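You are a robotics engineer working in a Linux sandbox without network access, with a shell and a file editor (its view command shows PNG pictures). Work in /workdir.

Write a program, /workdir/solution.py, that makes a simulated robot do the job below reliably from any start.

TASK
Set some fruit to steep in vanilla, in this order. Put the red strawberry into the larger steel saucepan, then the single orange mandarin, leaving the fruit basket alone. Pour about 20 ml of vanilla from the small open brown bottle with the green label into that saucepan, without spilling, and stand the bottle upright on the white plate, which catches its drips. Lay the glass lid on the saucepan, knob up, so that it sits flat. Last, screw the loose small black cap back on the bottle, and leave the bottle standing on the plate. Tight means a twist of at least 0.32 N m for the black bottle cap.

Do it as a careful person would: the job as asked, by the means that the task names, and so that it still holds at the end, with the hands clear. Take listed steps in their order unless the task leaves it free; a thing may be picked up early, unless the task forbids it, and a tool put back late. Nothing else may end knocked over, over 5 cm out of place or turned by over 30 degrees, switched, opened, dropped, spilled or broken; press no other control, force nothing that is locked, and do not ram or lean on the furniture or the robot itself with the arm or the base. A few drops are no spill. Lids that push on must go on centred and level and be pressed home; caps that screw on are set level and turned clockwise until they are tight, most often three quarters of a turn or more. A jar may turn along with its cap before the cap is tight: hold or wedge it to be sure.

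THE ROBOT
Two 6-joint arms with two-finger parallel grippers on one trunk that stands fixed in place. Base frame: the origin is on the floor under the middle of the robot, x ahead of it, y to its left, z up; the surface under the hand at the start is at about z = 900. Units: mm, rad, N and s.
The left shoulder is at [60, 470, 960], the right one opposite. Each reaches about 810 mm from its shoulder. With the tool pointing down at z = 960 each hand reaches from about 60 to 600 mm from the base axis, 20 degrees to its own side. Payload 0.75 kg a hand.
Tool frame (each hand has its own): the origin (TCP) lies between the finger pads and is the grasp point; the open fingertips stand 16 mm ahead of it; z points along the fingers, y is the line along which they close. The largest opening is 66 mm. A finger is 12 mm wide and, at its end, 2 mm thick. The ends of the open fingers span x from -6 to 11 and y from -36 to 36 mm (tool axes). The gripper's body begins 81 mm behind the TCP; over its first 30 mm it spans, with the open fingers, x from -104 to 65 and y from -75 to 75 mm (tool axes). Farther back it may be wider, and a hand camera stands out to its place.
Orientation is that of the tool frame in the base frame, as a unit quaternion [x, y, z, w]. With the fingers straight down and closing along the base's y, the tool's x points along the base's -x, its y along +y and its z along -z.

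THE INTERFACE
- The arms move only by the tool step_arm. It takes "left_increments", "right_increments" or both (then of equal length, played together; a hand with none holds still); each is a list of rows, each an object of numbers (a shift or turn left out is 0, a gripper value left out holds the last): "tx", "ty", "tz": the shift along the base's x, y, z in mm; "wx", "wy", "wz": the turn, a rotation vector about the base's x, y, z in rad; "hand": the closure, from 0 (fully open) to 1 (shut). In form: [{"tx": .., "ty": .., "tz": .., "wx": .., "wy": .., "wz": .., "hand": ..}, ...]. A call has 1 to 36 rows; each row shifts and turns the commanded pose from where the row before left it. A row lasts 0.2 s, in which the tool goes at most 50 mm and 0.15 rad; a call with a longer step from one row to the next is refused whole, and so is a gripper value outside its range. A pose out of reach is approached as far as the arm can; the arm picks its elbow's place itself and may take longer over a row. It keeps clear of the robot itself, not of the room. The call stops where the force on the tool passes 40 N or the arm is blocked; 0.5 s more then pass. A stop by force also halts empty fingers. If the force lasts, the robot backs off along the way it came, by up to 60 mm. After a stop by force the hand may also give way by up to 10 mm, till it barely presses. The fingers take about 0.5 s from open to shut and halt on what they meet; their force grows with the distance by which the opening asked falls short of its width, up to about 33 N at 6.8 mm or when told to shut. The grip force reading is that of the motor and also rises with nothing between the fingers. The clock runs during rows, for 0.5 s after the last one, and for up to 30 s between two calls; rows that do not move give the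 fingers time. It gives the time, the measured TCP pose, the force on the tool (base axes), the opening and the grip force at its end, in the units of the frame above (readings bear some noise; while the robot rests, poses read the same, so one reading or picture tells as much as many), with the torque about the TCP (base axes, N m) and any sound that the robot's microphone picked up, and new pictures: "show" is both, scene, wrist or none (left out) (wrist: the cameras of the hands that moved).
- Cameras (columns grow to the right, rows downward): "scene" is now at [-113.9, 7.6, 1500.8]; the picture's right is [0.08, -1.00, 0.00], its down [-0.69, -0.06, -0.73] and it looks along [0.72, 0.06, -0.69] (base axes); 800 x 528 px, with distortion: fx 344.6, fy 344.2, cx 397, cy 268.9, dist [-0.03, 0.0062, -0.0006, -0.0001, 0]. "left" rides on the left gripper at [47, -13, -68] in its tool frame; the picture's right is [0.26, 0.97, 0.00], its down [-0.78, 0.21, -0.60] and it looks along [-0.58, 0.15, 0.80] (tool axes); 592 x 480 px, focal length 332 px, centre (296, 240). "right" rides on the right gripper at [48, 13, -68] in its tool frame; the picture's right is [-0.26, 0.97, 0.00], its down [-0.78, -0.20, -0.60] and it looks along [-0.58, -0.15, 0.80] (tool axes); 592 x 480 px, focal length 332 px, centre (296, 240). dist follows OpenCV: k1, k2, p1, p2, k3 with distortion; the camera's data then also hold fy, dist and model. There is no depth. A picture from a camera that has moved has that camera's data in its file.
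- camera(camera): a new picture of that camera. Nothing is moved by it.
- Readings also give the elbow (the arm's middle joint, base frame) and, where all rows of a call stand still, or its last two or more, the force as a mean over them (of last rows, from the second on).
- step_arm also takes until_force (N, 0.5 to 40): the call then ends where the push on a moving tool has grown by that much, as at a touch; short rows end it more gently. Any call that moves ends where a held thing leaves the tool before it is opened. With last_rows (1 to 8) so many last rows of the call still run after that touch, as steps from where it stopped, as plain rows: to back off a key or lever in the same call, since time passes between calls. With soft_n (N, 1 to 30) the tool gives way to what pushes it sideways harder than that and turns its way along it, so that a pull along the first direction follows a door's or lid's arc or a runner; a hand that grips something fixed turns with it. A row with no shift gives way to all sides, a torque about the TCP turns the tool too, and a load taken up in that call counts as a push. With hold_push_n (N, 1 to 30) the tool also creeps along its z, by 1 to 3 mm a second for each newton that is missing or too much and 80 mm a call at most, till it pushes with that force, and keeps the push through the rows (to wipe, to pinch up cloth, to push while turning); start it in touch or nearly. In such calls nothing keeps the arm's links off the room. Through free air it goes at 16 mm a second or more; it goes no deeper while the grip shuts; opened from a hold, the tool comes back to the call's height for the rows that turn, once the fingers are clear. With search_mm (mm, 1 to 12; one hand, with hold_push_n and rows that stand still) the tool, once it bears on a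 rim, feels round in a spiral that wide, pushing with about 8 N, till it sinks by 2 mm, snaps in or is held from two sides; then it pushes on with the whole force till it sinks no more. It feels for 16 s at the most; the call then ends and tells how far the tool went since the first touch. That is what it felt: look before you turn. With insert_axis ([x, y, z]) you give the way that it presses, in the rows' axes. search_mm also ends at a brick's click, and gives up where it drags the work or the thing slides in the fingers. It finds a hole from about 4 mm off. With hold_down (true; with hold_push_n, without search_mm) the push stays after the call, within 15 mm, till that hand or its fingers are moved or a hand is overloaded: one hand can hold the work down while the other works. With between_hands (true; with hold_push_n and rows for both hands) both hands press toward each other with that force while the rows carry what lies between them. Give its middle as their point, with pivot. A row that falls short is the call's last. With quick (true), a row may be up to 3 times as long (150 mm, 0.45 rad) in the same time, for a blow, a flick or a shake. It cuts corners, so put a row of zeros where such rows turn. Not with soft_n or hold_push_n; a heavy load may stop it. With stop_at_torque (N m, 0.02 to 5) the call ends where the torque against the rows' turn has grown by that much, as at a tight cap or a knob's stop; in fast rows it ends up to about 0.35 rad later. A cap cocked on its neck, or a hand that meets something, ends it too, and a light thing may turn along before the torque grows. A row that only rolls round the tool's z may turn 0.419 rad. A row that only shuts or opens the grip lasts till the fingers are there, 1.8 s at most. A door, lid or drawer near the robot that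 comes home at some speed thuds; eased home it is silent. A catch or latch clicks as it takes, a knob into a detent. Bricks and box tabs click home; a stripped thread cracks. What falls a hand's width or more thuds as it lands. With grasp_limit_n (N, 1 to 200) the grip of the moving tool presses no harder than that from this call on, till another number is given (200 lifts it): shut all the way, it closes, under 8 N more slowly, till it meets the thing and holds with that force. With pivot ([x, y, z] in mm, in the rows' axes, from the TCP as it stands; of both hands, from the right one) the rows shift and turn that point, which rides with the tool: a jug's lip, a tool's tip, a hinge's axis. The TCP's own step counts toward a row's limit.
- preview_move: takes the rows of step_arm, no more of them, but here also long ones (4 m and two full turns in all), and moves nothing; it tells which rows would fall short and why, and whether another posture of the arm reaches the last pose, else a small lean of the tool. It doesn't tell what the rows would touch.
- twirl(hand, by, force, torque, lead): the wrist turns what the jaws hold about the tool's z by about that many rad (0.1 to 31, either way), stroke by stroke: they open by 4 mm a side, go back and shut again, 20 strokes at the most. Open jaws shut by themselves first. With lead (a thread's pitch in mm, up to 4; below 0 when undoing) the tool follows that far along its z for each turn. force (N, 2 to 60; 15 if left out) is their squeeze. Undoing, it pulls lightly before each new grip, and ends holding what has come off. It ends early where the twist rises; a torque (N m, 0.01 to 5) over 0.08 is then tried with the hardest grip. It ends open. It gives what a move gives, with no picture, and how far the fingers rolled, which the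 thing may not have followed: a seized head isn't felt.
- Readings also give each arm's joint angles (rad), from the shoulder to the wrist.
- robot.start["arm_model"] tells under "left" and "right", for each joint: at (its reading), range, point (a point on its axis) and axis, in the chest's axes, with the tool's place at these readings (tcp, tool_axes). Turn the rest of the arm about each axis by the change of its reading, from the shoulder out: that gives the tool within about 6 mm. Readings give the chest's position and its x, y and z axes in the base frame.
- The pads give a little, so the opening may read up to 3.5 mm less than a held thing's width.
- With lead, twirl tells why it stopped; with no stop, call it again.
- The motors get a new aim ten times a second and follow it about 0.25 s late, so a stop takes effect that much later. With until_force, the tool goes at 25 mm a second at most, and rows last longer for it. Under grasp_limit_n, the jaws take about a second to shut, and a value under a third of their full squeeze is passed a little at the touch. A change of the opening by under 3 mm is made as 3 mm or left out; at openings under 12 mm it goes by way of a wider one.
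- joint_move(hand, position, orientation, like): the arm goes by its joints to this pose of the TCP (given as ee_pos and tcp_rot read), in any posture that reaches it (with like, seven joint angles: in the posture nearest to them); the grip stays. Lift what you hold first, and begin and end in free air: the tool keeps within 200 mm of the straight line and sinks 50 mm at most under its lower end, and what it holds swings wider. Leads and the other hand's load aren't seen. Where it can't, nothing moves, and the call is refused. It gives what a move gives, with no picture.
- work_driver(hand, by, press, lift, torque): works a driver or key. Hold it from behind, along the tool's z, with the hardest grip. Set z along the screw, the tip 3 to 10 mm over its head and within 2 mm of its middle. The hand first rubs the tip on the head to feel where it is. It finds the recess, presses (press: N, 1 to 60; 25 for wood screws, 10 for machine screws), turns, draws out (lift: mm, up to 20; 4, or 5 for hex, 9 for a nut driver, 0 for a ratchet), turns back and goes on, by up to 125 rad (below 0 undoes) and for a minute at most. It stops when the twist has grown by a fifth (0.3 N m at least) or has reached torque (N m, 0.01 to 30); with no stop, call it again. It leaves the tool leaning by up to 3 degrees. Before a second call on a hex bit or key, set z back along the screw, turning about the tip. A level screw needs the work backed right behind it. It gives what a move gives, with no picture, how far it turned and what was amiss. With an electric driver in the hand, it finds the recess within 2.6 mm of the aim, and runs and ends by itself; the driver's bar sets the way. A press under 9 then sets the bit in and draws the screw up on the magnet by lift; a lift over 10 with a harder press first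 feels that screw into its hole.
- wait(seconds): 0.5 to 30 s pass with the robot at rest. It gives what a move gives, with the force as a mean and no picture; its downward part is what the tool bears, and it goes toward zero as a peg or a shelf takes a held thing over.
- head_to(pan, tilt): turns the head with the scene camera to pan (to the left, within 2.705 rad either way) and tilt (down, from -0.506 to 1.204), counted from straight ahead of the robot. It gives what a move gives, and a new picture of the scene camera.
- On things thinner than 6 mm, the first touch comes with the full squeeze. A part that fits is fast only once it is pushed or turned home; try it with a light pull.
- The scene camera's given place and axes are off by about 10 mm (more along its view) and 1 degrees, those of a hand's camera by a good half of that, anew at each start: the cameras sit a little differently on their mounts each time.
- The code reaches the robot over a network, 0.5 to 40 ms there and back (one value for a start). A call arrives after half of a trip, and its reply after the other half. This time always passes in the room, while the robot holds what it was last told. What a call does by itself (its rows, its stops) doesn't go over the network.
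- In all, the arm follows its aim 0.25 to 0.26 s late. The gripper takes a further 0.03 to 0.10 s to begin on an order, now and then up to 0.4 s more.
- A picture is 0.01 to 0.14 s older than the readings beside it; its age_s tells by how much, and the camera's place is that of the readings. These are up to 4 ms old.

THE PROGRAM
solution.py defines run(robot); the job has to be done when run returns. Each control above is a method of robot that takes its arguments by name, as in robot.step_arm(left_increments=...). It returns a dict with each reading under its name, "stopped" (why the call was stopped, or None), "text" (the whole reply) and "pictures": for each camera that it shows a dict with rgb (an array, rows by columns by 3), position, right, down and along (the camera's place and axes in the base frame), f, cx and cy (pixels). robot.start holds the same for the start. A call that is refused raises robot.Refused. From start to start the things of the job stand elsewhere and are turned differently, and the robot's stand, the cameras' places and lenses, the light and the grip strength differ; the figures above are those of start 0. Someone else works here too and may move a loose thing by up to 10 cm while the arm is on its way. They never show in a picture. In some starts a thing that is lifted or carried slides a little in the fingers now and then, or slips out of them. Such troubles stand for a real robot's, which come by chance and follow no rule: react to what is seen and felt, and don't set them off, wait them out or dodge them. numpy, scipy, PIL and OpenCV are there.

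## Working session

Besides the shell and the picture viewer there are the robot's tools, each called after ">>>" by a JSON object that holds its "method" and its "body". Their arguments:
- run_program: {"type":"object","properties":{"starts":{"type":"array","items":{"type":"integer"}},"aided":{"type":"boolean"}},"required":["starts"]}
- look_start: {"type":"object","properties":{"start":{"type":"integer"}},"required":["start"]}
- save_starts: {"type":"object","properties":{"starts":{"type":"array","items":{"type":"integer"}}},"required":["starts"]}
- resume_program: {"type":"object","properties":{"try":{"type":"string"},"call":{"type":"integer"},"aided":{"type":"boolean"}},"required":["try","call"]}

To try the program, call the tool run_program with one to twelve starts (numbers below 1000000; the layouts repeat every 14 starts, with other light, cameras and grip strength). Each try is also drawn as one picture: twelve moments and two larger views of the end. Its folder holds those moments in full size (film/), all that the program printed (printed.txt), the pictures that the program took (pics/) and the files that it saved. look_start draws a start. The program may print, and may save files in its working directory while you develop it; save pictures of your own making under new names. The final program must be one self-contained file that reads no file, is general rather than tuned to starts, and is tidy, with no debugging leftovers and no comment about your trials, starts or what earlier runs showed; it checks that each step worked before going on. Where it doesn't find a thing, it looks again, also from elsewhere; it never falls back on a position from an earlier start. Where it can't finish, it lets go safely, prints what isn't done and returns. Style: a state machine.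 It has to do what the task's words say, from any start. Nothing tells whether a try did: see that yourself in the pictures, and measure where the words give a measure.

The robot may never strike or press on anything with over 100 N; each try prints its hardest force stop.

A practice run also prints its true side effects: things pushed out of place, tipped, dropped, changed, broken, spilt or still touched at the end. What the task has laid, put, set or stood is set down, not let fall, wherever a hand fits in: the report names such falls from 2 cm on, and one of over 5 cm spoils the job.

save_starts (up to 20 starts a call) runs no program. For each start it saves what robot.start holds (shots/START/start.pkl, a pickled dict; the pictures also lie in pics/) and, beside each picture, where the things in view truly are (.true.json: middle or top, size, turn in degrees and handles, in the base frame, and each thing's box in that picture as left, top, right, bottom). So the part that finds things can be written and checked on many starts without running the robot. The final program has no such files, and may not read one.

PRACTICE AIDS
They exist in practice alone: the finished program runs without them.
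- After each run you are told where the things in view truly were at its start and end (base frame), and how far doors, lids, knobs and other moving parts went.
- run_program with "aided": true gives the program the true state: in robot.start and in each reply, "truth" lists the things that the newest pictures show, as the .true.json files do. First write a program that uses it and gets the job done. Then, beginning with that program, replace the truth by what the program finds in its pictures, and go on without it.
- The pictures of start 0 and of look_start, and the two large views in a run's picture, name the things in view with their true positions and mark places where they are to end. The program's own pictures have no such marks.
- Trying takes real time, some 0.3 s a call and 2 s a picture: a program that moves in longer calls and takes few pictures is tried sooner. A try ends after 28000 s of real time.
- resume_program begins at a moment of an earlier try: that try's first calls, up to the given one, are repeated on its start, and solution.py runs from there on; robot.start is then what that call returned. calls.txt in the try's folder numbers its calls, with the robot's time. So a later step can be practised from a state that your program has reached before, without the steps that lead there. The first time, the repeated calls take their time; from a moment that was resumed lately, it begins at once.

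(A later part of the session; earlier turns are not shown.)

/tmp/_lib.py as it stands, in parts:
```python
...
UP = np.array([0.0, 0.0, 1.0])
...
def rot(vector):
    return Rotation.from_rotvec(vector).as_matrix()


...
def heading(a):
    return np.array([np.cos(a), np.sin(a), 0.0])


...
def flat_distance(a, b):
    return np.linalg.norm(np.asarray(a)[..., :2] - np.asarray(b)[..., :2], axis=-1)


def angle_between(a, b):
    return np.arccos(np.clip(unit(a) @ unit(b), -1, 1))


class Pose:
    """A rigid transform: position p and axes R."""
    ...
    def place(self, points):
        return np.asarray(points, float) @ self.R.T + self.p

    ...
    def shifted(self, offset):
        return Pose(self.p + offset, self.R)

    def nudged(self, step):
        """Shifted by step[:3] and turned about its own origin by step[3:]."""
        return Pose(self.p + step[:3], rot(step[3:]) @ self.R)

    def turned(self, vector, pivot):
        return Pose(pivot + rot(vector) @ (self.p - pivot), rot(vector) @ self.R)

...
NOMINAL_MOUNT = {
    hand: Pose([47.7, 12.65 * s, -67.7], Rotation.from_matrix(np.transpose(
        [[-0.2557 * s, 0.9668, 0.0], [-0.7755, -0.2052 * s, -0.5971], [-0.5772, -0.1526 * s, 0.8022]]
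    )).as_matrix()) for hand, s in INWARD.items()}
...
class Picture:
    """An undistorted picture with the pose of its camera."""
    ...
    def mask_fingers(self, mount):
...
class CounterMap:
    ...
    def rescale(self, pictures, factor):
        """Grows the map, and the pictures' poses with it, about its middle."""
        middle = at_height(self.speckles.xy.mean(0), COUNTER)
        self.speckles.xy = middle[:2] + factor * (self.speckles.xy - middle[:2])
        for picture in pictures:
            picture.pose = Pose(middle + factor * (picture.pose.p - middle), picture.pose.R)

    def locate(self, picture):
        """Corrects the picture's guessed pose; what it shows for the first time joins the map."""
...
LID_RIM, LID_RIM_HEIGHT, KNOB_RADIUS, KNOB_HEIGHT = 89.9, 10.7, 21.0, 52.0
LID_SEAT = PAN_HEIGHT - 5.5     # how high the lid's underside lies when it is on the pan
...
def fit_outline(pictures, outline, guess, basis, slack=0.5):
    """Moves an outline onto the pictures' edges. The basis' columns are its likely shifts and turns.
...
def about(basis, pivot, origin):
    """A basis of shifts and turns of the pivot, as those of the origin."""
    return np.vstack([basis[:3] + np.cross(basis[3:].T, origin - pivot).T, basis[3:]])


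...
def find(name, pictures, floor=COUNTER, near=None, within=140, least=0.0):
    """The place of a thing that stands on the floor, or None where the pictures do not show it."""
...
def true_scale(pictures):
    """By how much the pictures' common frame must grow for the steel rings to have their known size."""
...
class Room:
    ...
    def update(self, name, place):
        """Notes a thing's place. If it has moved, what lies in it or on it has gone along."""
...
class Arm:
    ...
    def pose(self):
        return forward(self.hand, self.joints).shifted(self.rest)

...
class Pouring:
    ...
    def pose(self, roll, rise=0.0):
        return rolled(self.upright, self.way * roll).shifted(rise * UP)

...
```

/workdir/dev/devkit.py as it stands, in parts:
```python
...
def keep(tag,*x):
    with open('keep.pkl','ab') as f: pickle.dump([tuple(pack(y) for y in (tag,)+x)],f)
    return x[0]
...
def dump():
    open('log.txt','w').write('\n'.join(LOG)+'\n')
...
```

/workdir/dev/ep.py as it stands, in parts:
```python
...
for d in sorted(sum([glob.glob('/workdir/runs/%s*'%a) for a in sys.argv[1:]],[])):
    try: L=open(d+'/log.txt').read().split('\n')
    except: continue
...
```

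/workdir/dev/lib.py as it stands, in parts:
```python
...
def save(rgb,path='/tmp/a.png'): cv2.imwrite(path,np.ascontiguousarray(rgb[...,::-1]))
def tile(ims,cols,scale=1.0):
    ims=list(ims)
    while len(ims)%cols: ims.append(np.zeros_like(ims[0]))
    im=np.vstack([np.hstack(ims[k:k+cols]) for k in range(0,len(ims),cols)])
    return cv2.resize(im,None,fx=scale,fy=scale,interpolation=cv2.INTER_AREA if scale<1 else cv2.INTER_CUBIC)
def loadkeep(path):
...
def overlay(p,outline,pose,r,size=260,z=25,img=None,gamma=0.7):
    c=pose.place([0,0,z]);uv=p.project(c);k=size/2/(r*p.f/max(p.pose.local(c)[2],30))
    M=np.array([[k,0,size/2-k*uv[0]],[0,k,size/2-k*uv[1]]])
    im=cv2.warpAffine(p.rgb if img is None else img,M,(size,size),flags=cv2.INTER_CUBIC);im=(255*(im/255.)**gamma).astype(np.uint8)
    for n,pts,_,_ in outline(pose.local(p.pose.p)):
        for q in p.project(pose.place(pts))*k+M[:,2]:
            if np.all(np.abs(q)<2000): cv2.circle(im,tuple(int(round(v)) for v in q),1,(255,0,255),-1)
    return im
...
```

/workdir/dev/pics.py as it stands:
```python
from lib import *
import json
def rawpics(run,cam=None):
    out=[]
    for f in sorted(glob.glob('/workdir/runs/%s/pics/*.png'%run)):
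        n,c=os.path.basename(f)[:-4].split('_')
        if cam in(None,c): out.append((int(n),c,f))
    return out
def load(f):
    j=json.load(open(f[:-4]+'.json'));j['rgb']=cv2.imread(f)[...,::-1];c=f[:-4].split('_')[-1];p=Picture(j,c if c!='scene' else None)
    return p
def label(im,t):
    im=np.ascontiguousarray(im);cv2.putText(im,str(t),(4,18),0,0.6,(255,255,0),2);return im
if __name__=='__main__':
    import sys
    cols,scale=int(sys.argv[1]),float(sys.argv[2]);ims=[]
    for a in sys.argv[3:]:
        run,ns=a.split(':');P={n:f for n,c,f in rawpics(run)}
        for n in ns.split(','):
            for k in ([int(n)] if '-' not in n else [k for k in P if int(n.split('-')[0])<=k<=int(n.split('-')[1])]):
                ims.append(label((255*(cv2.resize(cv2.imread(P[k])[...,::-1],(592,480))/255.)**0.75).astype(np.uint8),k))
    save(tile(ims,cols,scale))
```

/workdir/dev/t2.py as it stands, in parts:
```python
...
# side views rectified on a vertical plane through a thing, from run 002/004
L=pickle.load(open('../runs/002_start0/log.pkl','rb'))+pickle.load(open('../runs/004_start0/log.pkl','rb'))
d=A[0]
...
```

```bash
cd /workdir/dev; cat >> pics.py <<'E'
def loadm(f):
    p=load(f)
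    if p.hand: p.mask_fingers(NOMINAL_MOUNT[p.hand])
    return p
def mapfor(run):
    import pickle
    pics=[loadm(f) for n,c,f in rawpics(run) if c!='scene' and n>0][6:18]
    m=CounterMap(pics);pics=[p for p in pics if p.located];m.rescale(pics,true_scale(pics));return m
E
cat > t71.py <<'E'
from pics import *
run='050_start105';P={n:f for n,c,f in rawpics(run)};m=mapfor(run)
p0=loadm(P[272]);m.locate(p0);print(p0.located)
pan=find('pan',[p0]);print(pan)
ims=[]
for n in (274,279,286):
    p=loadm(P[n]);p.pose=p0.pose;m.locate(p);p.clear[:,:140]=False
    print(n,p.pose.p,p.located)
    best=None
    for h in (10,22,34):
      for tx in (-.1,0,.1):
        for ty in (-.1,0,.1):
            g=Pose(pan+(LID_SEAT+h)*UP,rot(np.array([tx,ty,0])))
            lid,s,v=fit_outline([p],lid_outline,g,np.diag([6,6,6,.05,.05,0])[:,:5])
            if best is None or s>best[1]: best=(lid,s,v)
            if s>0.4: print('  ',h,tx,ty,lid.p-pan-LID_SEAT*UP,np.degrees(lid.R[:2,2]),'%.2f %.2f'%(s,v))
    lid,s,v=best
    print(n,lid.p-pan-LID_SEAT*UP,np.degrees(lid.R[:2,2]),s,v)
    ims.append(overlay(p,lid_outline,lid,110,600,10))
save(tile(ims,3,1))
E
python t71.py
```

```text
True
[574.17  31.08 900.  ]
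274 [ 500.86 -112.12 1246.43] True
   10 -0.1 -0.1 [-1.21 -2.69 20.9 ] [-3.49  4.86] 0.43 0.70
   10 -0.1 0 [-2.34 -1.9  24.81] [-2.69  2.13] 0.53 0.65
   10 0.1 -0.1 [ 3.84  1.47 13.95] [-4.74 -1.15] 0.40 0.67
   22 -0.1 0 [-2.41 -2.1  24.86] [-2.51  2.51] 0.51 0.65
   22 -0.1 0.1 [-2.72 -2.21 25.88] [-2.02  2.31] 0.53 0.64
   22 0 -0.1 [-1.18 -0.83 27.4 ] [-5.68 -0.77] 0.44 0.60
   22 0 0 [-2.37 -2.04 24.82] [-2.53  2.43] 0.51 0.65
   22 0 0.1 [-3.3  -2.26 28.5 ] [-0.72  1.01] 0.45 0.62
   22 0.1 -0.1 [-1.26 -0.52 28.11] [-5.86 -1.62] 0.45 0.59
   22 0.1 0 [-1.41 -0.61 28.41] [-5.6  -1.52] 0.45 0.59
   22 0.1 0.1 [-3.21 -2.07 28.7 ] [-0.59  0.38] 0.47 0.62
   34 -0.1 -0.1 [-2.17 -2.3  24.17] [-2.62  3.08] 0.55 0.66
   34 -0.1 0 [-2.6  -2.   25.44] [-2.45  2.12] 0.56 0.64
   34 -0.1 0.1 [-5.13 -3.41 30.83] [-0.69  2.2 ] 0.51 0.61
   34 0 -0.1 [-2.32 -1.87 24.82] [-2.69  2.1 ] 0.51 0.65
   34 0 0 [-2.67 -2.26 25.55] [-2.17  2.53] 0.52 0.63
   34 0 0.1 [-4.36 -2.66 30.95] [-0.1   0.47] 0.44 0.61
   34 0.1 -0.1 [-1.36 -0.58 28.33] [-5.82 -1.59] 0.45 0.59
   34 0.1 0 [-2.22 -1.37 30.71] [-3.07 -1.29] 0.44 0.59
   34 0.1 0.1 [-4.31 -2.57 33.81] [ 2.04 -1.75] 0.41 0.59
274 [-2.6  -2.   25.44] [-2.45  2.12] 0.5637583892617449 0.6422413793103449
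279 [ 501.   -111.74 1246.46] True
   10 -0.1 -0.1 [-3.61 -0.16  7.9 ] [-2.78  3.41] 0.58 0.79
   10 -0.1 0 [-3.5  -0.05  7.75] [-2.76  3.37] 0.61 0.78
   10 -0.1 0.1 [-4.37 -0.59 10.23] [-1.58  3.54] 0.54 0.77
   10 0 -0.1 [-3.61 -0.12  7.92] [-2.75  3.37] 0.58 0.79
   10 0 0 [-3.58 -0.07  7.86] [-2.72  3.36] 0.61 0.79
   10 0 0.1 [-5.32 -1.02 14.04] [0.77 2.51] 0.49 0.77
   22 -0.1 -0.1 [-3.52 -0.28  7.7 ] [-2.81  3.78] 0.58 0.79
   22 -0.1 0 [-6.48 -1.97 14.44] [-0.54  4.05] 0.47 0.76
   22 -0.1 0.1 [-7.53 -2.62 17.22] [0.62 4.08] 0.51 0.75
   22 0 0 [-5.   -1.08 12.85] [0.13 3.17] 0.50 0.76
   22 0 0.1 [-6.37 -1.15 16.99] [1.47 1.38] 0.46 0.73
   22 0.1 -0.1 [-3.27  1.46 18.76] [-6.53 -4.13] 0.43 0.63
   34 -0.1 0 [-7.37 -2.51 16.55] [0.23 4.15] 0.50 0.75
   34 -0.1 0.1 [-14.36  -6.19  31.8 ] [3.87 4.05] 0.43 0.72
   34 0 0 [-7.57 -2.42 18.  ] [1.2 3.4] 0.52 0.75
   34 0 0.1 [-8.19 -2.24 20.52] [2.06 1.93] 0.46 0.70
   34 0.1 -0.1 [-3.1   1.16 19.23] [-6.29 -3.69] 0.44 0.61
279 [-3.58 -0.07  7.86] [-2.72  3.36] 0.6141304347826086 0.7863247863247864
286 [ 501.23 -111.23 1246.05] True
   10 -0.1 0.1 [-10.89   5.65   4.37] [ 1.36 -0.7 ] 0.60 0.73
   10 0 -0.1 [-9.99  6.04  3.  ] [ 0.93 -0.91] 0.56 0.75
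   10 0 0 [-10.41   6.03   3.56] [ 1.28 -1.13] 0.57 0.74
   10 0 0.1 [-11.14   5.53   5.49] [ 1.94 -0.89] 0.58 0.72
   10 0.1 -0.1 [-9.86  6.94  5.13] [-0.14 -3.84] 0.45 0.73
   10 0.1 0 [-10.42   6.33   3.82] [ 1.31 -2.  ] 0.57 0.73
   10 0.1 0.1 [-13.02   4.62  13.33] [ 4.85 -3.03] 0.49 0.73
   22 -0.1 0.1 [-10.26  -4.4   17.79] [5.95 1.44] 0.41 0.74
   22 0 0 [-13.05   4.72  11.77] [ 1.46 -2.37] 0.40 0.71
   22 0 0.1 [-14.12   3.31  13.91] [ 4.88 -0.32] 0.47 0.72
   22 0.1 0 [-13.39   4.56  16.87] [ 3.8  -4.42] 0.42 0.69
   22 0.1 0.1 [-14.34   3.82  16.19] [ 5.26 -2.67] 0.50 0.71
286 [-10.89   5.65   4.37] [ 1.36 -0.7 ] 0.6023391812865497 0.7307692307692308
```

View /tmp/a.png

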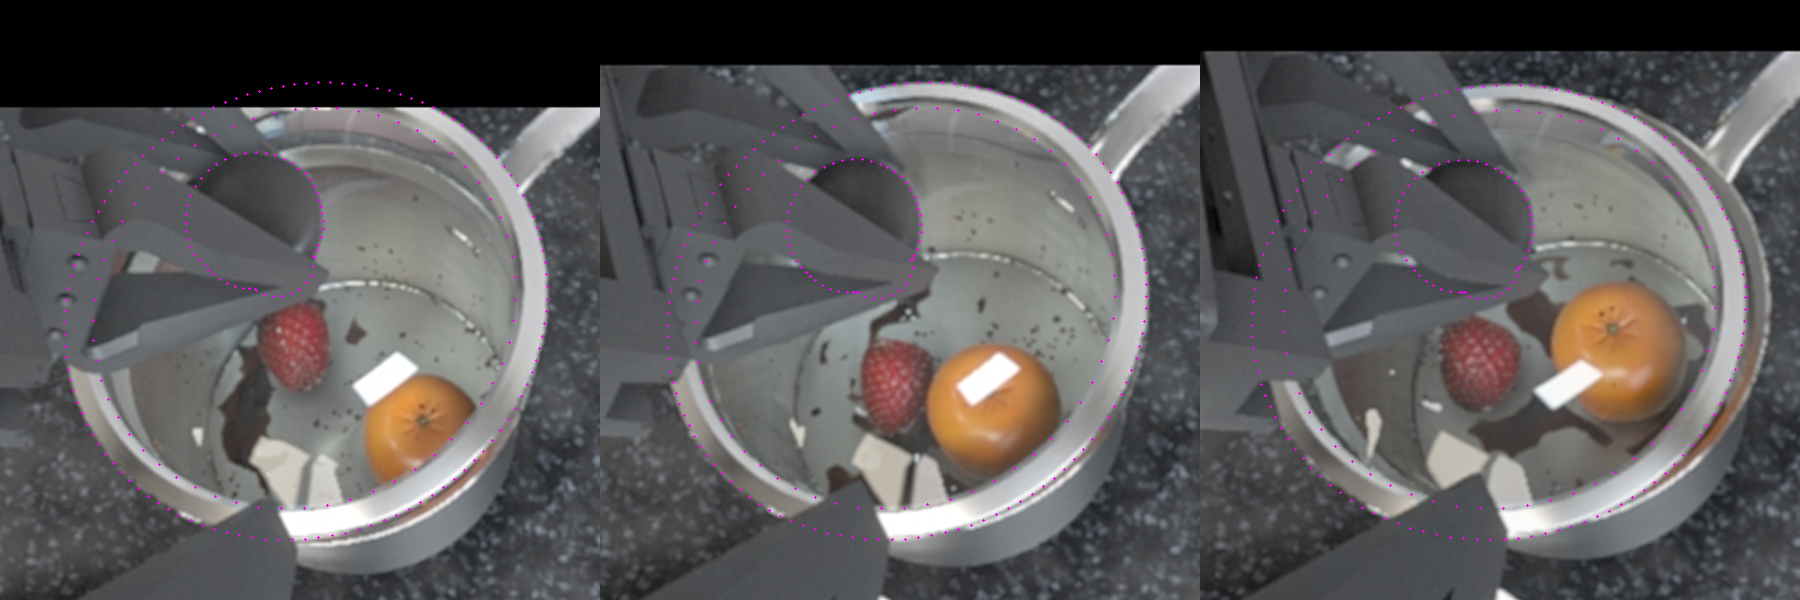

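```bash
cd /workdir/dev; grep -H "lid seen" ../runs/04[5-9]*/log.txt | sed 's/..\/runs\///; s/\/log.txt//' | cut -c1-150 | head -70; ls ../runs/*/keep.pkl | tr '\n' ' '
```

```text
045_start17:[250 365]   lid seen [ -1.    2.6 108.7] [1.1 0.  0. ] 0.77 0.60 ([575.0, 43.0, 1038.0], 1)
045_start17:[254 369]   lid seen [ 0.5  0.6 96.8] [0.4 1.  0. ] 0.81 0.60 ([577.0, 42.0, 1026.0], 1)
045_start17:[258 375]   lid seen [ 3.6 -2.8 89.4] [-1.2 -2.   0. ] 0.82 0.61 ([578.0, 39.0, 1018.0], 2)
045_start17:[259 375]   lid seen [ 3.5 -2.8 89.3] [-1.1 -2.   0. ] 0.82 0.61 ([578.0, 39.0, 1018.0], 2)
045_start17:[262 379]   lid seen [ -1.   -0.5 100.6] [-0.3 -0.2  0. ] 0.74 0.60 ([575.0, 41.0, 1030.0], 1)
045_start17:[265 383]   lid seen [ 0.8  0.6 97.2] [0.3 0.1 0. ] 0.84 0.61 ([577.0, 42.0, 1026.0], 1)
045_start17:[267 385]   lid seen [ 0.8 -1.2 87.8] [-0.6  0.   0. ] 0.87 0.60 ([576.0, 40.0, 1017.0], 1)
045_start17:[270 389]   lid seen [ 0.5 -1.  86.8] [-0.1 -0.6  0. ] 0.84 0.88 ([576.0, 40.0, 1016.0], 0)
045_start27:[250 356]   lid seen [  0.5  -0.9 108.3] [-0.6 -0.4  0. ] 0.72 0.35 ([597.0, 92.0, 1036.0], 1)
045_start27:[255 362]   lid seen [ 0.7 -0.1 98.3] [-0.1 -0.4  0. ] 0.66 0.43 ([597.0, 93.0, 1026.0], 0)
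045_start27:[257 364]   lid seen [ 1.5 -0.1 86.3] [ 0.3 -0.6  0. ] 0.48 0.51 ([597.0, 92.0, 1016.0], 0)
045_start27:[260 368]   lid seen [ 1.7  0.3 86.3] [ 0.4 -0.7  0. ] 0.56 0.57 ([597.0, 92.0, 1016.0], 0)
045_start30:[241 338]   lid seen [ -1.   -0.3 103.8] [ 0.7 -0.2  0. ] 0.72 0.73 ([609.0, 229.0, 1033.0], 0)
045_start30:[248 345]   lid seen [ 0.5  1.9 97. ] [0.1 0.1 0. ] 0.75 0.77 ([610.0, 232.0, 1027.0], 0)
045_start30:[250 347]   lid seen [ 0.3  0.1 98.4] [-0.3  0.   0. ] 0.75 0.77 ([610.0, 230.0, 1028.0], 1)
045_start30:[252 349]   lid seen [ 0.2 -0.2 86.3] [-0.   0.2  0. ] 0.83 0.82 ([610.0, 230.0, 1016.0], 0)
045_start30:[255 353]   lid seen [ 0.2 -0.2 85.5] [0.2 0.1 0. ] 0.84 1.00 ([610.0, 229.0, 1015.0], 0)
045_start32:[265 368]   lid seen [ -7.7  -3.1 107.1] [-0.2  0.2  0. ] 0.67 0.59 ([567.0, 48.0, 1037.0], 1)
045_start32:[270 373]   lid seen [  0.3  -0.2 100.6] [ 0.  -0.4  0. ] 0.64 0.62 ([575.0, 52.0, 1030.0], 1)
045_start32:[272 375]   lid seen [ 0.8  0.1 88.5] [-0.  -0.3  0. ] 0.73 0.63 ([576.0, 52.0, 1017.0], 1)
045_start32:[275 379]   lid seen [ 1.3  0.5 86.2] [ 0.6 -0.6  0. ] 0.79 0.80 ([576.0, 52.0, 1016.0], 0)
048_start28:[292 389]   lid seen [ -1.3   3.6 105.3] [ 1.2 -0.   0. ] 0.72 0.66 ([567.0, 48.0, 1035.0], 1)
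048_start28:[299 397]   lid seen [ 0.2  1.6 97.3] [0.6 0.4 0. ] 0.69 0.64 ([569.0, 47.0, 1027.0], 1)
048_start28:[302 402]   lid seen [-0.6 -0.5 95.8] [0.5 0.1 0. ] 0.69 0.65 ([568.0, 45.0, 1025.0], 0)
048_start28:[304 405]   lid seen [ 0.1 -1.7 86.3] [ 0.2 -0.2  0. ] 0.69 0.67 ([569.0, 44.0, 1016.0], 0)
048_start28:[307 409]   lid seen [-0.2 -1.6 86.6] [ 0.1 -0.2  0. ] 0.75 0.83 ([569.0, 44.0, 1016.0], 0)
048_start33:[243 363]   lid seen [ -5.3  -1.8 107. ] [-3.6  0.1  0. ] 0.42 0.61 ([564.0, 52.0, 1037.0], 6)
048_start33:[255 392]   lid seen [ -3.2   2.  122. ] [-1.6 -0.5  0. ] 0.58 0.57 ([566.0, 54.0, 1048.0], 7)
048_start33:[262 400]   lid seen [-0.8 -2.1 96.5] [-3.3  0.   0. ] 0.69 0.61 ([569.0, 50.0, 1024.0], 5)
048_start33:[269 406]   lid seen [ 2.   3.1 96.9] [-0.5 -1.6  0. ] 0.81 0.60 ([572.0, 53.0, 1027.0], 2)
048_start33:[272 410]   lid seen [-1.4  0.4 97.9] [-0.1 -0.5  0. ] 0.72 0.59 ([569.0, 51.0, 1028.0], 1)
048_start33:[279 416]   lid seen [ 0.   1.8 99.2] [0.2 0.3 0. ] 0.70 0.59 ([571.0, 52.0, 1029.0], 1)
048_start33:[282 420]   lid seen [ 1.  -0.8 85.6] [ 0.1 -0.2  0. ] 0.80 0.62 ([572.0, 49.0, 1016.0], 0)
048_start33:[285 424]   lid seen [ 1.  -0.7 85.1] [ 0.3 -0.3  0. ] 0.92 0.77 ([571.0, 49.0, 1015.0], 0)
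048_start34:[253 368]   lid seen [-3.5  0.6 98.2] [0.6 1.3 0. ] 0.79 0.48 ([596.0, 88.0, 1028.0], 2)
048_start34:[257 372]   lid seen [ 0.9  0.3 96.9] [ 0.1 -0.8  0. ] 0.75 0.47 ([600.0, 89.0, 1027.0], 1)
048_start34:[259 375]   lid seen [ 1.3 -2.1 86.4] [-1.  -1.1  0. ] 0.85 0.50 ([600.0, 87.0, 1017.0], 1)
048_start34:[262 379]   lid seen [ 1.1 -1.7 86.2] [-0.3 -0.1  0. ] 0.83 0.69 ([600.0, 87.0, 1016.0], 0)
048_start36:[257 369]   lid seen [  0.5   2.4 105.4] [-0.3 -0.5  0. ] 0.80 0.61 ([571.0, -37.0, 1035.0], 1)
048_start36:[260 372]   lid seen [ -0.6  -1.1 100.4] [ 0.1 -0.2  0. ] 0.81 0.60 ([571.0, -40.0, 1029.0], 0)
048_start36:[262 374]   lid seen [  0.9   0.6 100. ] [-0.1 -0.2  0. ] 0.72 0.60 ([572.0, -39.0, 1029.0], 0)
048_start36:[264 376]   lid seen [-0.4 -0.7 97.2] [ 0.  -0.1  0. ] 0.85 0.59 ([571.0, -40.0, 1027.0], 0)
048_start36:[266 379]   lid seen [ 0.4  0.3 88. ] [ 0.4 -0.5  0. ] 0.80 0.59 ([572.0, -38.0, 1016.0], 0)
048_start36:[269 383]   lid seen [ 0.8  0.5 87. ] [ 0.6 -0.7  0. ] 0.82 0.88 ([572.0, -39.0, 1016.0], 0)
049_start29:[253 354]   lid seen [  1.    2.6 103.7] [ 0.  -0.5  0. ] 0.81 0.56 ([632.0, 141.0, 1034.0], 0)
049_start29:[256 357]   lid seen [-0.2  0.1 97.3] [-0.1  0.   0. ] 0.83 0.54 ([632.0, 138.0, 1027.0], 1)
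049_start29:[258 359]   lid seen [ 1.2 -1.  86.7] [-0.2 -0.4  0. ] 0.82 0.53 ([633.0, 138.0, 1015.0], 0)
049_start29:[261 363]   lid seen [ 2.1 -0.5 85.8] [ 0.3 -0.   0. ] 0.75 0.81 ([633.0, 138.0, 1015.0], 0)
049_start35:[252 370]   lid seen [  1.2   4.1 104.2] [ 1.8 -0.5  0. ] 0.79 0.65 ([575.0, 36.0, 1034.0], 2)
049_start35:[259 377]   lid seen [ 0.8  1.1 97.4] [0.6 0.  0. ] 0.73 0.62 ([575.0, 34.0, 1027.0], 1)
049_start35:[266 384]   lid seen [-0.7  0.1 99.2] [ 0.3 -0.   0. ] 0.77 0.63 ([574.0, 33.0, 1028.0], 1)
049_start35:[268 386]   lid seen [ 0.8 -1.3 87.4] [-0.4 -0.2  0. ] 0.77 0.63 ([575.0, 32.0, 1017.0], 1)
049_start35:[271 390]   lid seen [ 0.4 -0.9 86.1] [ 0.4 -0.2  0. ] 0.85 0.81 ([574.0, 32.0, 1015.0], 0)
049_start37:[296 437]   lid seen [-2.8  0.8 99.7] [ 1.2 -0.2  0. ] 0.76 0.55 ([588.0, -54.0, 1029.0], 1)
049_start37:[300 441]   lid seen [-0.4 -0.4 95.7] [-0.1  0.2  0. ] 0.77 0.56 ([590.0, -55.0, 1025.0], 0)
049_start37:[302 443]   lid seen [ 0.1 -0.  85.6] [-0.1 -0.3  0. ] 0.86 0.57 ([590.0, -54.0, 1015.0], 0)
049_start37:[305 447]   lid seen [ 0.4  0.  85.2] [-0.1 -0.1  0. ] 0.86 0.84 ([591.0, -54.0, 1015.0], 0)
049_start38:[258 390]   lid seen [  1.4   4.8 100.6] [ 1.6 -0.6  0. ] 0.80 0.65 ([577.0, 54.0, 1030.0], 1)
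049_start38:[264 396]   lid seen [ 0.5 -0.7 97.2] [ 0.2 -0.1  0. ] 0.84 0.63 ([576.0, 50.0, 1027.0], 0)
049_start38:[266 398]   lid seen [ 0.3  0.9 87.7] [ 0.2 -0.3  0. ] 0.67 0.63 ([576.0, 52.0, 1017.0], 0)
049_start38:[269 402]   lid seen [ 0.5  1.  86.8] [ 0.4 -0.6  0. ] 0.80 0.80 ([576.0, 51.0, 1016.0], 0)
049_start39:[266 364]   lid seen [ -1.5  -3.6 108.2] [-0.5  0.   0. ] 0.72 0.50 ([594.0, 92.0, 1037.0], 0)
049_start39:[270 368]   lid seen [  0.2   0.1 100.4] [0.2 0.2 0. ] 0.73 0.51 ([596.0, 95.0, 1029.0], 1)
049_start39:[272 371]   lid seen [-0.3 -0.2 87.1] [ 0.1 -0.7  0. ] 0.78 0.55 ([595.0, 95.0, 1016.0], 0)
049_start39:[275 375]   lid seen [-0.1 -0.  86.6] [0.4 0.  0. ] 0.75 0.81 ([595.0, 95.0, 1015.0], 0)
049_start40:[298 441]   lid seen [ -5.6  -1.3 101.5] [1.  0.2 0. ] 0.89 0.60 ([569.0, 54.0, 1031.0], 1)
049_start40:[303 446]   lid seen [  0.5   0.4 100. ] [0.  0.1 0. ] 0.87 0.60 ([575.0, 56.0, 1030.0], 1)
049_start40:[305 448]   lid seen [ 0.6  0.1 85.6] [-0.  -0.2  0. ] 0.94 0.62 ([575.0, 56.0, 1016.0], 0)
049_start40:[308 453]   lid seen [ 0.3 -0.  85.3] [ 0.2 -0.3  0. ] 0.96 0.75 ([575.0, 55.0, 1015.0], 0)
../runs/006_start3/keep.pkl ../runs/007_start3/keep.pkl ../runs/008_start3/keep.pkl ../runs/009_start3/keep.pkl ../runs/010_start17/keep.pkl ../runs/010_start3/keep.pkl ../runs/010_start31/keep.pkl ../runs/011_start20/keep.pkl ../runs/011_start3/keep.pkl ../runs/012_start0/keep.pkl ../runs/012_start2/keep.pkl ../runs/013_start0/keep.pkl ../runs/013_start3/keep.pkl ../runs/014_start0/keep.pkl ../runs/014_start1/keep.pkl ../runs/015_start0/keep.pkl ../runs/015_start1/keep.pkl ../runs/016_start1/keep.pkl ../runs/017_start1/keep.pkl ../runs/018_start1/keep.pkl ../runs/019_start3/keep.pkl ../runs/019_start31/keep.pkl ../runs/020_start0/keep.pkl ../runs/020_start1/keep.pkl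 ../runs/020_start3/keep.pkl ../runs/020_start31/keep.pkl ../runs/021_start3/keep.pkl ../runs/022_start3/keep.pkl ../runs/022_start31/keep.pkl ../runs/023_start3/keep.pkl ../runs/024_start3/keep.pkl ../runs/025_start3/keep.pkl ../runs/026_start31/keep.pkl ../runs/027_start0/keep.pkl ../runs/027_start1/keep.pkl ../runs/027_start31/keep.pkl ../runs/027_start7/keep.pkl ../runs/027_start8/keep.pkl ../runs/027_start9/keep.pkl ../runs/028_start0/keep.pkl ../runs/028_start7/keep.pkl ../runs/028_start8/keep.pkl ../runs/028_start9/keep.pkl ../runs/029_start3/keep.pkl ../runs/029_start9/keep.pkl ../runs/030_start3/keep.pkl ../runs/030_start7/keep.pkl ../runs/031_start14/keep.pkl ../runs/031_start15/keep.pkl ../runs/031_start16/keep.pkl ../runs/031_start22/keep.pkl ../runs/032_start15/keep.pkl ../runs/032_start16/keep.pkl ../runs/032_start18/keep.pkl ../runs/032_start19/keep.pkl ../runs/033_start19/keep.pkl ../runs/033_start6/keep.pkl ../runs/033_start7/keep.pkl ../runs/033_start9/keep.pkl ../runs/034_start9/keep.pkl ../runs/035_start9/keep.pkl ../runs/036_start0/keep.pkl ../runs/036_start7/keep.pkl ../runs/036_start8/keep.pkl ../runs/036_start9/keep.pkl ../runs/037_start10/keep.pkl ../runs/037_start11/keep.pkl ../runs/037_start12/keep.pkl ../runs/037_start13/keep.pkl ../runs/038_start10/keep.pkl ../runs/038_start12/keep.pkl ../runs/038_start17/keep.pkl ../runs/038_start3/keep.pkl ../runs/038_start31/keep.pkl ../runs/038_start8/keep.pkl ../runs/039_start17/keep.pkl ../runs/040_start17/keep.pkl ../runs/041_start10/keep.pkl ../runs/041_start12/keep.pkl ../runs/041_start7/keep.pkl ../runs/041_start8/keep.pkl ../runs/042_start17/keep.pkl ../runs/042_start24/keep.pkl ../runs/042_start25/keep.pkl ../runs/042_start26/keep.pkl ../runs/043_start11/keep.pkl ../runs/043_start13/keep.pkl ../runs/043_start3/keep.pkl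 ../runs/043_start4/keep.pkl ../runs/044_start17/keep.pkl ../runs/045_start17/keep.pkl ../runs/045_start27/keep.pkl ../runs/045_start30/keep.pkl ../runs/045_start32/keep.pkl ../runs/047_start32/keep.pkl ../runs/048_start28/keep.pkl ../runs/048_start33/keep.pkl ../runs/048_start34/keep.pkl ../runs/048_start36/keep.pkl ../runs/049_start29/keep.pkl ../runs/049_start35/keep.pkl ../runs/049_start37/keep.pkl ../runs/049_start38/keep.pkl ../runs/049_start39/keep.pkl ../runs/049_start40/keep.pkl 
```

```bash
cd /workdir/dev; sed -n 120,330p parts/55_plans.py
```

```text
                and others.clearance(spot[None] + UP) > PAN_RIM + 13)
    for hand in HANDS:
        for offset in np.mgrid[-44:45:4, -44:45:4, 0:1].reshape(3, -1).T:
            spot = home + offset
            cost = max(flat_distance(spot, SHOULDER[hand]), PAN_IN_REACH) + 0.05 * flat_distance(spot, pan)
            if (np.linalg.norm(offset) <= PAN_LEEWAY and cost < gain
                    and all(map(is_free, np.linspace(spot, pan, 4, endpoint=False)))):
                gain, best = cost, (hand, spot)
    return best


def plan_rim_pinch(room, hand, goal):
    """The steepest stance at the pan's rim that leaves the arm bent, or None."""
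    stances = [plan_stance(room, hand, "pan", room.places["pan"], GRIPS["pan"].hold(tilt), onward=[goal])
               for tilt in GRIPS["pan"].tilts]
    return min(filter(None, stances), key=lambda stance: max(span(hand, stance.down), EASY_SPAN), default=None)


class Descent:
    """The tool poses that take a fruit down into the pan, and how far it still has to fall."""

    def __init__(self, poses, fall):
        self.poses, self.fall = poses, fall


def plan_descent(room, hand, name, centre, margin=3.5):
    """The lowest place in the pan to which the hand gets a fruit whose centre it holds like this."""
    pan, radius = room.places["pan"], KINDS[name].columns[0][0]
    yaw, rim = bearing(hand, pan), pan[2] + PAN_HEIGHT
    hand_points = hand_skin(hand, min(GRIPS[name].width + 12, MAX_OPENING))
    hand_points = hand_points[hand_points[:, 2] > -130]
    spots = np.mgrid[-54:55:6, -42:43:14, 0:1].reshape(3, -1).T @ rot_z(yaw).T + at_height(pan, 0)
    spots = spots[flat_distance(spots, pan) < PAN_INSIDE - radius - 6]
    resting = pan[2] + PAN_FLOOR + GRIPS[name].height
    # The first fruit goes to one side; the second one keeps off it.
    crowding, landing = -0.2 * np.abs((spots - pan) @ heading(yaw + np.pi / 2)), resting + 3
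    for other in FRUIT:
        if other != name and room.in_pan(room.places[other]):
            apart = flat_distance(spots, room.places[other]) / (radius + KINDS[other].columns[0][0] - 3)
            crowding, landing = 0.0, landing + 36 * np.sqrt(np.maximum(1 - apart**2, 0))
    tilts, lowest, options = np.radians(np.arange(0, 68, 1.5)), [], []
    for tilt in tilts:
        offsets = (hand_points - centre) @ tool_axes(yaw, tilt).T
        gap = PAN_INSIDE - flat_distance(spots[:, None] + offsets, pan)
        needed = rim + np.sqrt(np.clip(margin**2 - np.maximum(gap, 0) ** 2, 0, None)) - offsets[:, 2]
        lowest.append(np.maximum(np.where(gap < margin, needed, 0).max(1), landing))
        options += [(cost + tilt, len(lowest) - 1, index) for index, cost in enumerate(lowest[-1] + crowding)]

    def tool(level, index, z):
        axes = tool_axes(yaw, tilts[level])
        return Pose(at_height(spots[index], z) - axes @ centre, axes)

    def way_out(level, index):
        """On its way up the hand leans and draws back as soon as it can, which eases the arm."""
        z = lowest[level][index]
        poses = [tool(level, index, z)]
        for height in np.linspace(z, max(rim + radius + 22, z + 20), 8)[1:]:
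            near = [(k, j) for k in range(level, min(level + 4, len(tilts)))
                    for j in np.flatnonzero(flat_distance(spots, spots[index]) < 7) if height > lowest[k][j] + 2]
            level, index = min(near, key=lambda choice: max(span(hand, tool(*choice, height)), EASY_SPAN)
                               + 0.1 * choice[0] + 0.01 * flat_distance(spots[choice[1]], pan))
            poses.append(tool(level, index, height))
        return poses

    for _, level, index in sorted(options):
        if span(hand, tool(level, index, lowest[level][index])) < FULL_SPAN - 2:
            poses = way_out(level, index)
            if all(span(hand, pose) < FULL_SPAN and strain(hand, pose) is not None for pose in poses):
                return Descent(poses[::-1], lowest[level][index] - resting)
    return None


def bottle_tilt(tool, held):
    return angle_between(tool.R @ held.R[:, 2], UP)


def rolled(pose, angle):
    return Pose(pose.p, pose.R @ rot_z(angle))


class Pouring:
    """The tool pose over the pan with the bottle still upright, the way and the angle by which the
    wrist rolls, and the points of the pan's floor round where the vanilla lands."""

    def __init__(self, upright, way, last, splash, cost):
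        self.upright, self.way, self.last, self.splash, self.cost = upright, way, last, splash, cost

    def pose(self, roll, rise=0.0):
        return rolled(self.upright, self.way * roll).shifted(rise * UP)

    def poses(self):
        return [self.pose(roll) for roll in np.linspace(0, self.last, 6)]


def plan_pouring(room, hand, held, side):
    """Where the hand stands, turned to this side, so that a roll of the wrist alone pours, beside
    the fruit and in the other hand's view."""
    pan, best = room.places["pan"], None
    points = np.vstack([hand_skin(hand, GRIPS["bottle"].width), held.place(load_skin("bottle"))])
    mouth, yaw = held.place([0, 0, BOTTLE_HEIGHT]), bearing(hand, pan)
    fruit = [room.places[name] for name in FRUIT if room.in_pan(room.places[name])]
    eye = (overhead(OTHER[hand], pan, 100) @ NOMINAL_MOUNT[OTHER[hand]]).p
    patch = PAN_FLOOR * UP + np.vstack([radius * radials(FULL_CIRCLE[::10]) for radius in (12, 28)])
    rolls = np.linspace(0, 2.4, 13)
    for tilt in np.radians([62, 70, 78]):
        for way in (-1, 1):
            tips = [bottle_tilt(Pose(R=tool_axes(0, tilt, way * roll)), held) for roll in rolls]
            pouring, last = np.interp(np.radians([86, 101]), tips, rolls)
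            offsets = np.vstack([points @ tool_axes(0, tilt, way * roll).T for roll in np.linspace(0, last, 6)])
            for turn in side * np.array([0.28, 0.38, 0.5, 0.7, 0.9]):
                axes = tool_axes(yaw + turn, tilt, way * pouring)
                ahead = unit(at_height(axes @ held.R[:, 2], 0))
                for short, aside in ((0, 0), (20, 0), (20, 20), (20, -20), (0, 25), (0, -25), (38, 0), (-20, 0)):
                    lip = pan - short * heading(yaw) + aside * heading(yaw + np.pi / 2)
                    landing = lip + 15 * ahead
                    tcp = at_height(lip - axes @ mouth, 0)
                    cost = (0.02 * max(flat_distance(lip, pan), flat_distance(landing, pan))
                            + sum(0.015 * max(50 - flat_distance(landing, place), 0) for place in fruit))
                    if best is not None and cost > best.cost:
                        continue
                    swept = tcp + offsets @ rot_z(yaw + turn).T
                    over = flat_distance(swept, pan) < PAN_RIM + 15
                    tcp[2] = pan[2] + PAN_HEIGHT + 14 - swept[over, 2].min()
                    upright = Pose(tcp, tool_axes(yaw + turn, tilt))
                    strains = strain(hand, upright), strain(hand, rolled(upright, way * last))
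                    if None in strains or abs(inverse(hand, upright)[5] + way * last) > 2.9:
                        continue
                    splash = landing + patch
                    shown = over_pan_wall(pan, eye, splash) & unblocked(eye, splash, tcp + points @ axes.T)
                    cost += (max(strains) + 0.01 * (tcp[2] + (axes @ mouth)[2] - pan[2] - PAN_HEIGHT)
                             + 3 * (1 - shown.mean()))
                    if best is None or cost < best.cost:
                        best = Pouring(upright, way, last, splash, cost)
    return best


def vantage(hand, target, side=0.0):
    """A pose from which the hand's camera sees a place and a good way round it."""
    yaw, distance = bearing(hand, target) + side, flat_distance(target, SHOULDER[hand])
    return leaned_out(hand, polar_pose(hand, yaw, np.clip(distance - 90, 220, 600), 1085, 0), 0.9)


def overhead(hand, target, short=45.0, side=0.0):
    """A pose with the hand rolled over, from which its camera looks steeply down on a place."""
    radius = min(flat_distance(target, SHOULDER[hand]) - short, 690)
    pose = polar_pose(hand, bearing(hand, target) + side, radius, 1165, 0.8, 2.9 * INWARD[hand])
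    return leaned_out(hand, pose, 0.6)


def unblocked(eye, points, blockers):
    return cKDTree(unit(blockers - eye)).query(unit(points - eye), distance_upper_bound=0.1)[0] > 0.07


def over_pan_wall(pan, eye, points):
    """Which points lie in the pan and are seen through its opening."""
    share = (pan[2] + PAN_HEIGHT - points[..., 2:]) / np.maximum(eye[2] - points[..., 2:], 1)
    return np.maximum(flat_distance(points, pan), flat_distance(points + share * (eye - points), pan)) < PAN_INSIDE - 3


def plan_watch(hand, pan, points, swept, blockers):
    """The pose from which the idle hand sees most of the points, clear of what the other one sweeps."""
    swept, own, best = cKDTree(swept), hand_skin(hand, MAX_OPENING), (0.0, None)
    for short in (70, 100, 130, 170, 220):
        for side in (0, -0.1, 0.1, -0.2, 0.2):
            pose = overhead(hand, pan, short, side)
            if strain(hand, pose) is None or swept.query(pose.place(own), distance_upper_bound=60)[0].min() < 55:
                continue
            camera = pose @ NOMINAL_MOUNT[hand]
            seen = camera.local(points)
            shown = (np.all(np.abs(seen[:, :2]) < seen[:, 2:] * [0.85, 0.68], 1)
                     & ((points[:, 2] > pan[2] + PAN_HEIGHT) | over_pan_wall(pan, camera.p, points))
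                     & unblocked(camera.p, points, np.vstack([blockers, pose.place(own[:2 * len(FINGER_SKIN)])])))
            merit = shown.mean() * np.cos(angle_between(camera.p - pan, UP))
            best = max(best, (merit, pose), key=lambda option: option[0])
    if best[1] is None:
        raise Trouble("there is no place from which to watch the pan")
    return best[1]


def with_thing(room, name, place):
    """The room as it would be with the thing at this place (None: gone)."""
    other = Room()
    other.places = {key: value for key, value in {**room.places, name: place}.items() if value is not None}
    return other


def plan_standing(room, hand, held, like):
    """The stance that stands the bottle on the plate where it leaves room to take the cap."""
    plate, options = room.places["plate"], []
    spots = [spot for spot in room.free_spots("bottle") if room.on_plate(spot)]
    for spot in sorted(spots, key=lambda spot: flat_distance(spot, plate) / 4
                       - min(flat_distance(spot, room.places["cap"]), 100))[:6]:
        stance = plan_stance(room, hand, "bottle", spot, held, like)
        if stance is not None:
            grasps = [plan_grasp(with_thing(room, "bottle", spot), capper, "cap") for capper in HANDS]
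            stance.cost += min([grasp.cost for grasp in grasps if grasp] + [4])
            options.append(stance)
    return min(options, key=lambda option: option.cost, default=None)


def capping_place(room, capper, tools=(Pose([0, 0, BOTTLE_HEIGHT + 29], tool_axes(0, 0)),)):
    """The bottle's pose on the plate, as near its middle and as upright as lets the capping arm
    reach these tool poses over it; and its lean, which is infinite where none will do."""
    plate = room.places["plate"] + PLATE_FLOOR * UP
    yaw = bearing(capper, plate)
    for offset, lean in [(0, 0), (13, 0), (26, 0)] + [(38, lean) for lean in np.arange(0, 0.3, 0.03)]:
        spot = plate - offset * heading(yaw)
        bottle = Pose(spot).turned(lean * np.cross(UP, -heading(yaw)), spot - BOTTLE_RADIUS * heading(yaw))
        if all(span(capper, bottle @ tool) < FULL_SPAN - 2 for tool in tools):
            return bottle, lean
    return bottle, np.inf
```

```bash
cd /workdir/dev; cat > t72.py <<'E'
from lib import *
import sys
if not os.path.exists('/tmp/lids.pkl'):
    D=[]
    for f in sorted(glob.glob('/workdir/runs/04[5-9]*/keep.pkl')):
        rows=[r for r in loadkeep(f) if r[0]=='fit' and r[2]=='lid' and r[3].p[2]>980]
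        for r in rows[:1]+rows[-3:-1]:
            p=r[1];D.append((f.split('/')[3],r[4],{**p.__dict__,'pose':(p.pose.p,p.pose.R),'grey':None},(r[3].p,r[3].R)))
    pickle.dump(D,open('/tmp/lids.pkl','wb'))
D=pickle.load(open('/tmp/lids.pkl','rb'))
def pic(d):
    p=Picture.__new__(Picture);p.__dict__.update(d);p.pose=Pose(*d['pose']);p.tones={};p.grey=cv2.cvtColor(p.rgb,cv2.COLOR_RGB2GRAY).astype(np.float32);return p
base=np.diag([3,3,3,.012,.012,0.])[:,:5]
def old(p,g): return fit_outline([p],lid_outline,g,base)
def mk(spread,starts,pen):
    def new(p,g):
        askew=about(spread*np.eye(6)[:,3:5],g.place(KNOB_HEIGHT*UP),g.p)
        fits=[fit_outline([p],lid_outline,g.nudged(askew@s),np.c_[base,askew]) for s in starts]
        return max(fits,key=lambda f:f[1]-pen*angle_between(f[0].R[:,2],g.R[:,2]))
    return new
four=lambda a:[np.array(s)*a for s in((0,0),(1,0),(-1,0),(0,1),(0,-1))]
M={'old':old,'one.04':mk(.04,[np.zeros(2)],0),'five.03':mk(.03,four(2.5),0.5),'five.02':mk(.02,four(4),0.5)}
rng=np.random.default_rng(0)
for tilt in (0,4,7):
    E={k:[] for k in M};t0=time.time()
    for run,n,d,ref in D:
        if run=='048_start33' and n<265: continue
        p=pic(d);ref=Pose(*ref)
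        a=rng.uniform(0,6.3);g=ref.turned(np.radians(tilt)*heading(a),ref.place(KNOB_HEIGHT*UP)).shifted(rng.normal(0,2.5,3))
        for k,f in M.items():
            lid,s,v=f(p,g);E[k].append((flat_distance(lid.p,ref.p),abs(lid.p[2]-ref.p[2]),np.degrees(angle_between(lid.R[:,2],ref.R[:,2])),s))
    for k in M:
        e=np.array(E[k]);print(tilt,k,'median',np.median(e,0),'p90',np.percentile(e,90,axis=0),'bad',(e[:,0]>3).sum(),'low',(e[:,3]<.45).sum(),'bad&accepted',((e[:,0]>3)&(e[:,3]>.45)).sum(),len(e))
    print(time.time()-t0)
E
python t72.py
```

```text
0 old median [0.03 0.05 0.1  0.78] p90 [0.21 0.38 0.31 0.85] bad 0 low 0 bad&accepted 0 41
0 one.04 median [0.04 0.06 0.1  0.78] p90 [0.31 0.39 0.35 0.85] bad 0 low 0 bad&accepted 0 41
0 five.03 median [0.08 0.15 0.14 0.79] p90 [0.55 0.88 0.78 0.88] bad 0 low 0 bad&accepted 0 41
0 five.02 median [0.07 0.1  0.12 0.79] p90 [0.75 0.69 0.6  0.88] bad 1 low 0 bad&accepted 1 41
14.19665265083313
4 old median [0.29 0.59 0.68 0.73] p90 [1.51 3.64 3.74 0.85] bad 2 low 1 bad&accepted 2 41
4 one.04 median [0.11 0.12 0.18 0.77] p90 [1.16 3.31 2.25 0.85] bad 1 low 0 bad&accepted 1 41
4 five.03 median [0.06 0.08 0.15 0.78] p90 [0.74 0.82 0.79 0.87] bad 0 low 0 bad&accepted 0 41
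4 five.02 median [0.07 0.08 0.12 0.79] p90 [0.8  0.85 1.   0.87] bad 0 low 0 bad&accepted 0 41
14.338571310043335
7 old median [1.36 2.8  4.79 0.52] p90 [5.23 7.07 7.76 0.69] bad 13 low 4 bad&accepted 10 41
7 one.04 median [0.26 0.33 0.43 0.73] p90 [2.3  4.83 3.81 0.85] bad 3 low 1 bad&accepted 2 41
7 five.03 median [0.07 0.14 0.19 0.77] p90 [0.88 1.08 0.87 0.85] bad 1 low 0 bad&accepted 1 41
7 five.02 median [0.09 0.09 0.15 0.77] p90 [0.75 1.08 1.43 0.85] bad 2 low 0 bad&accepted 2 41
14.298602819442749
```

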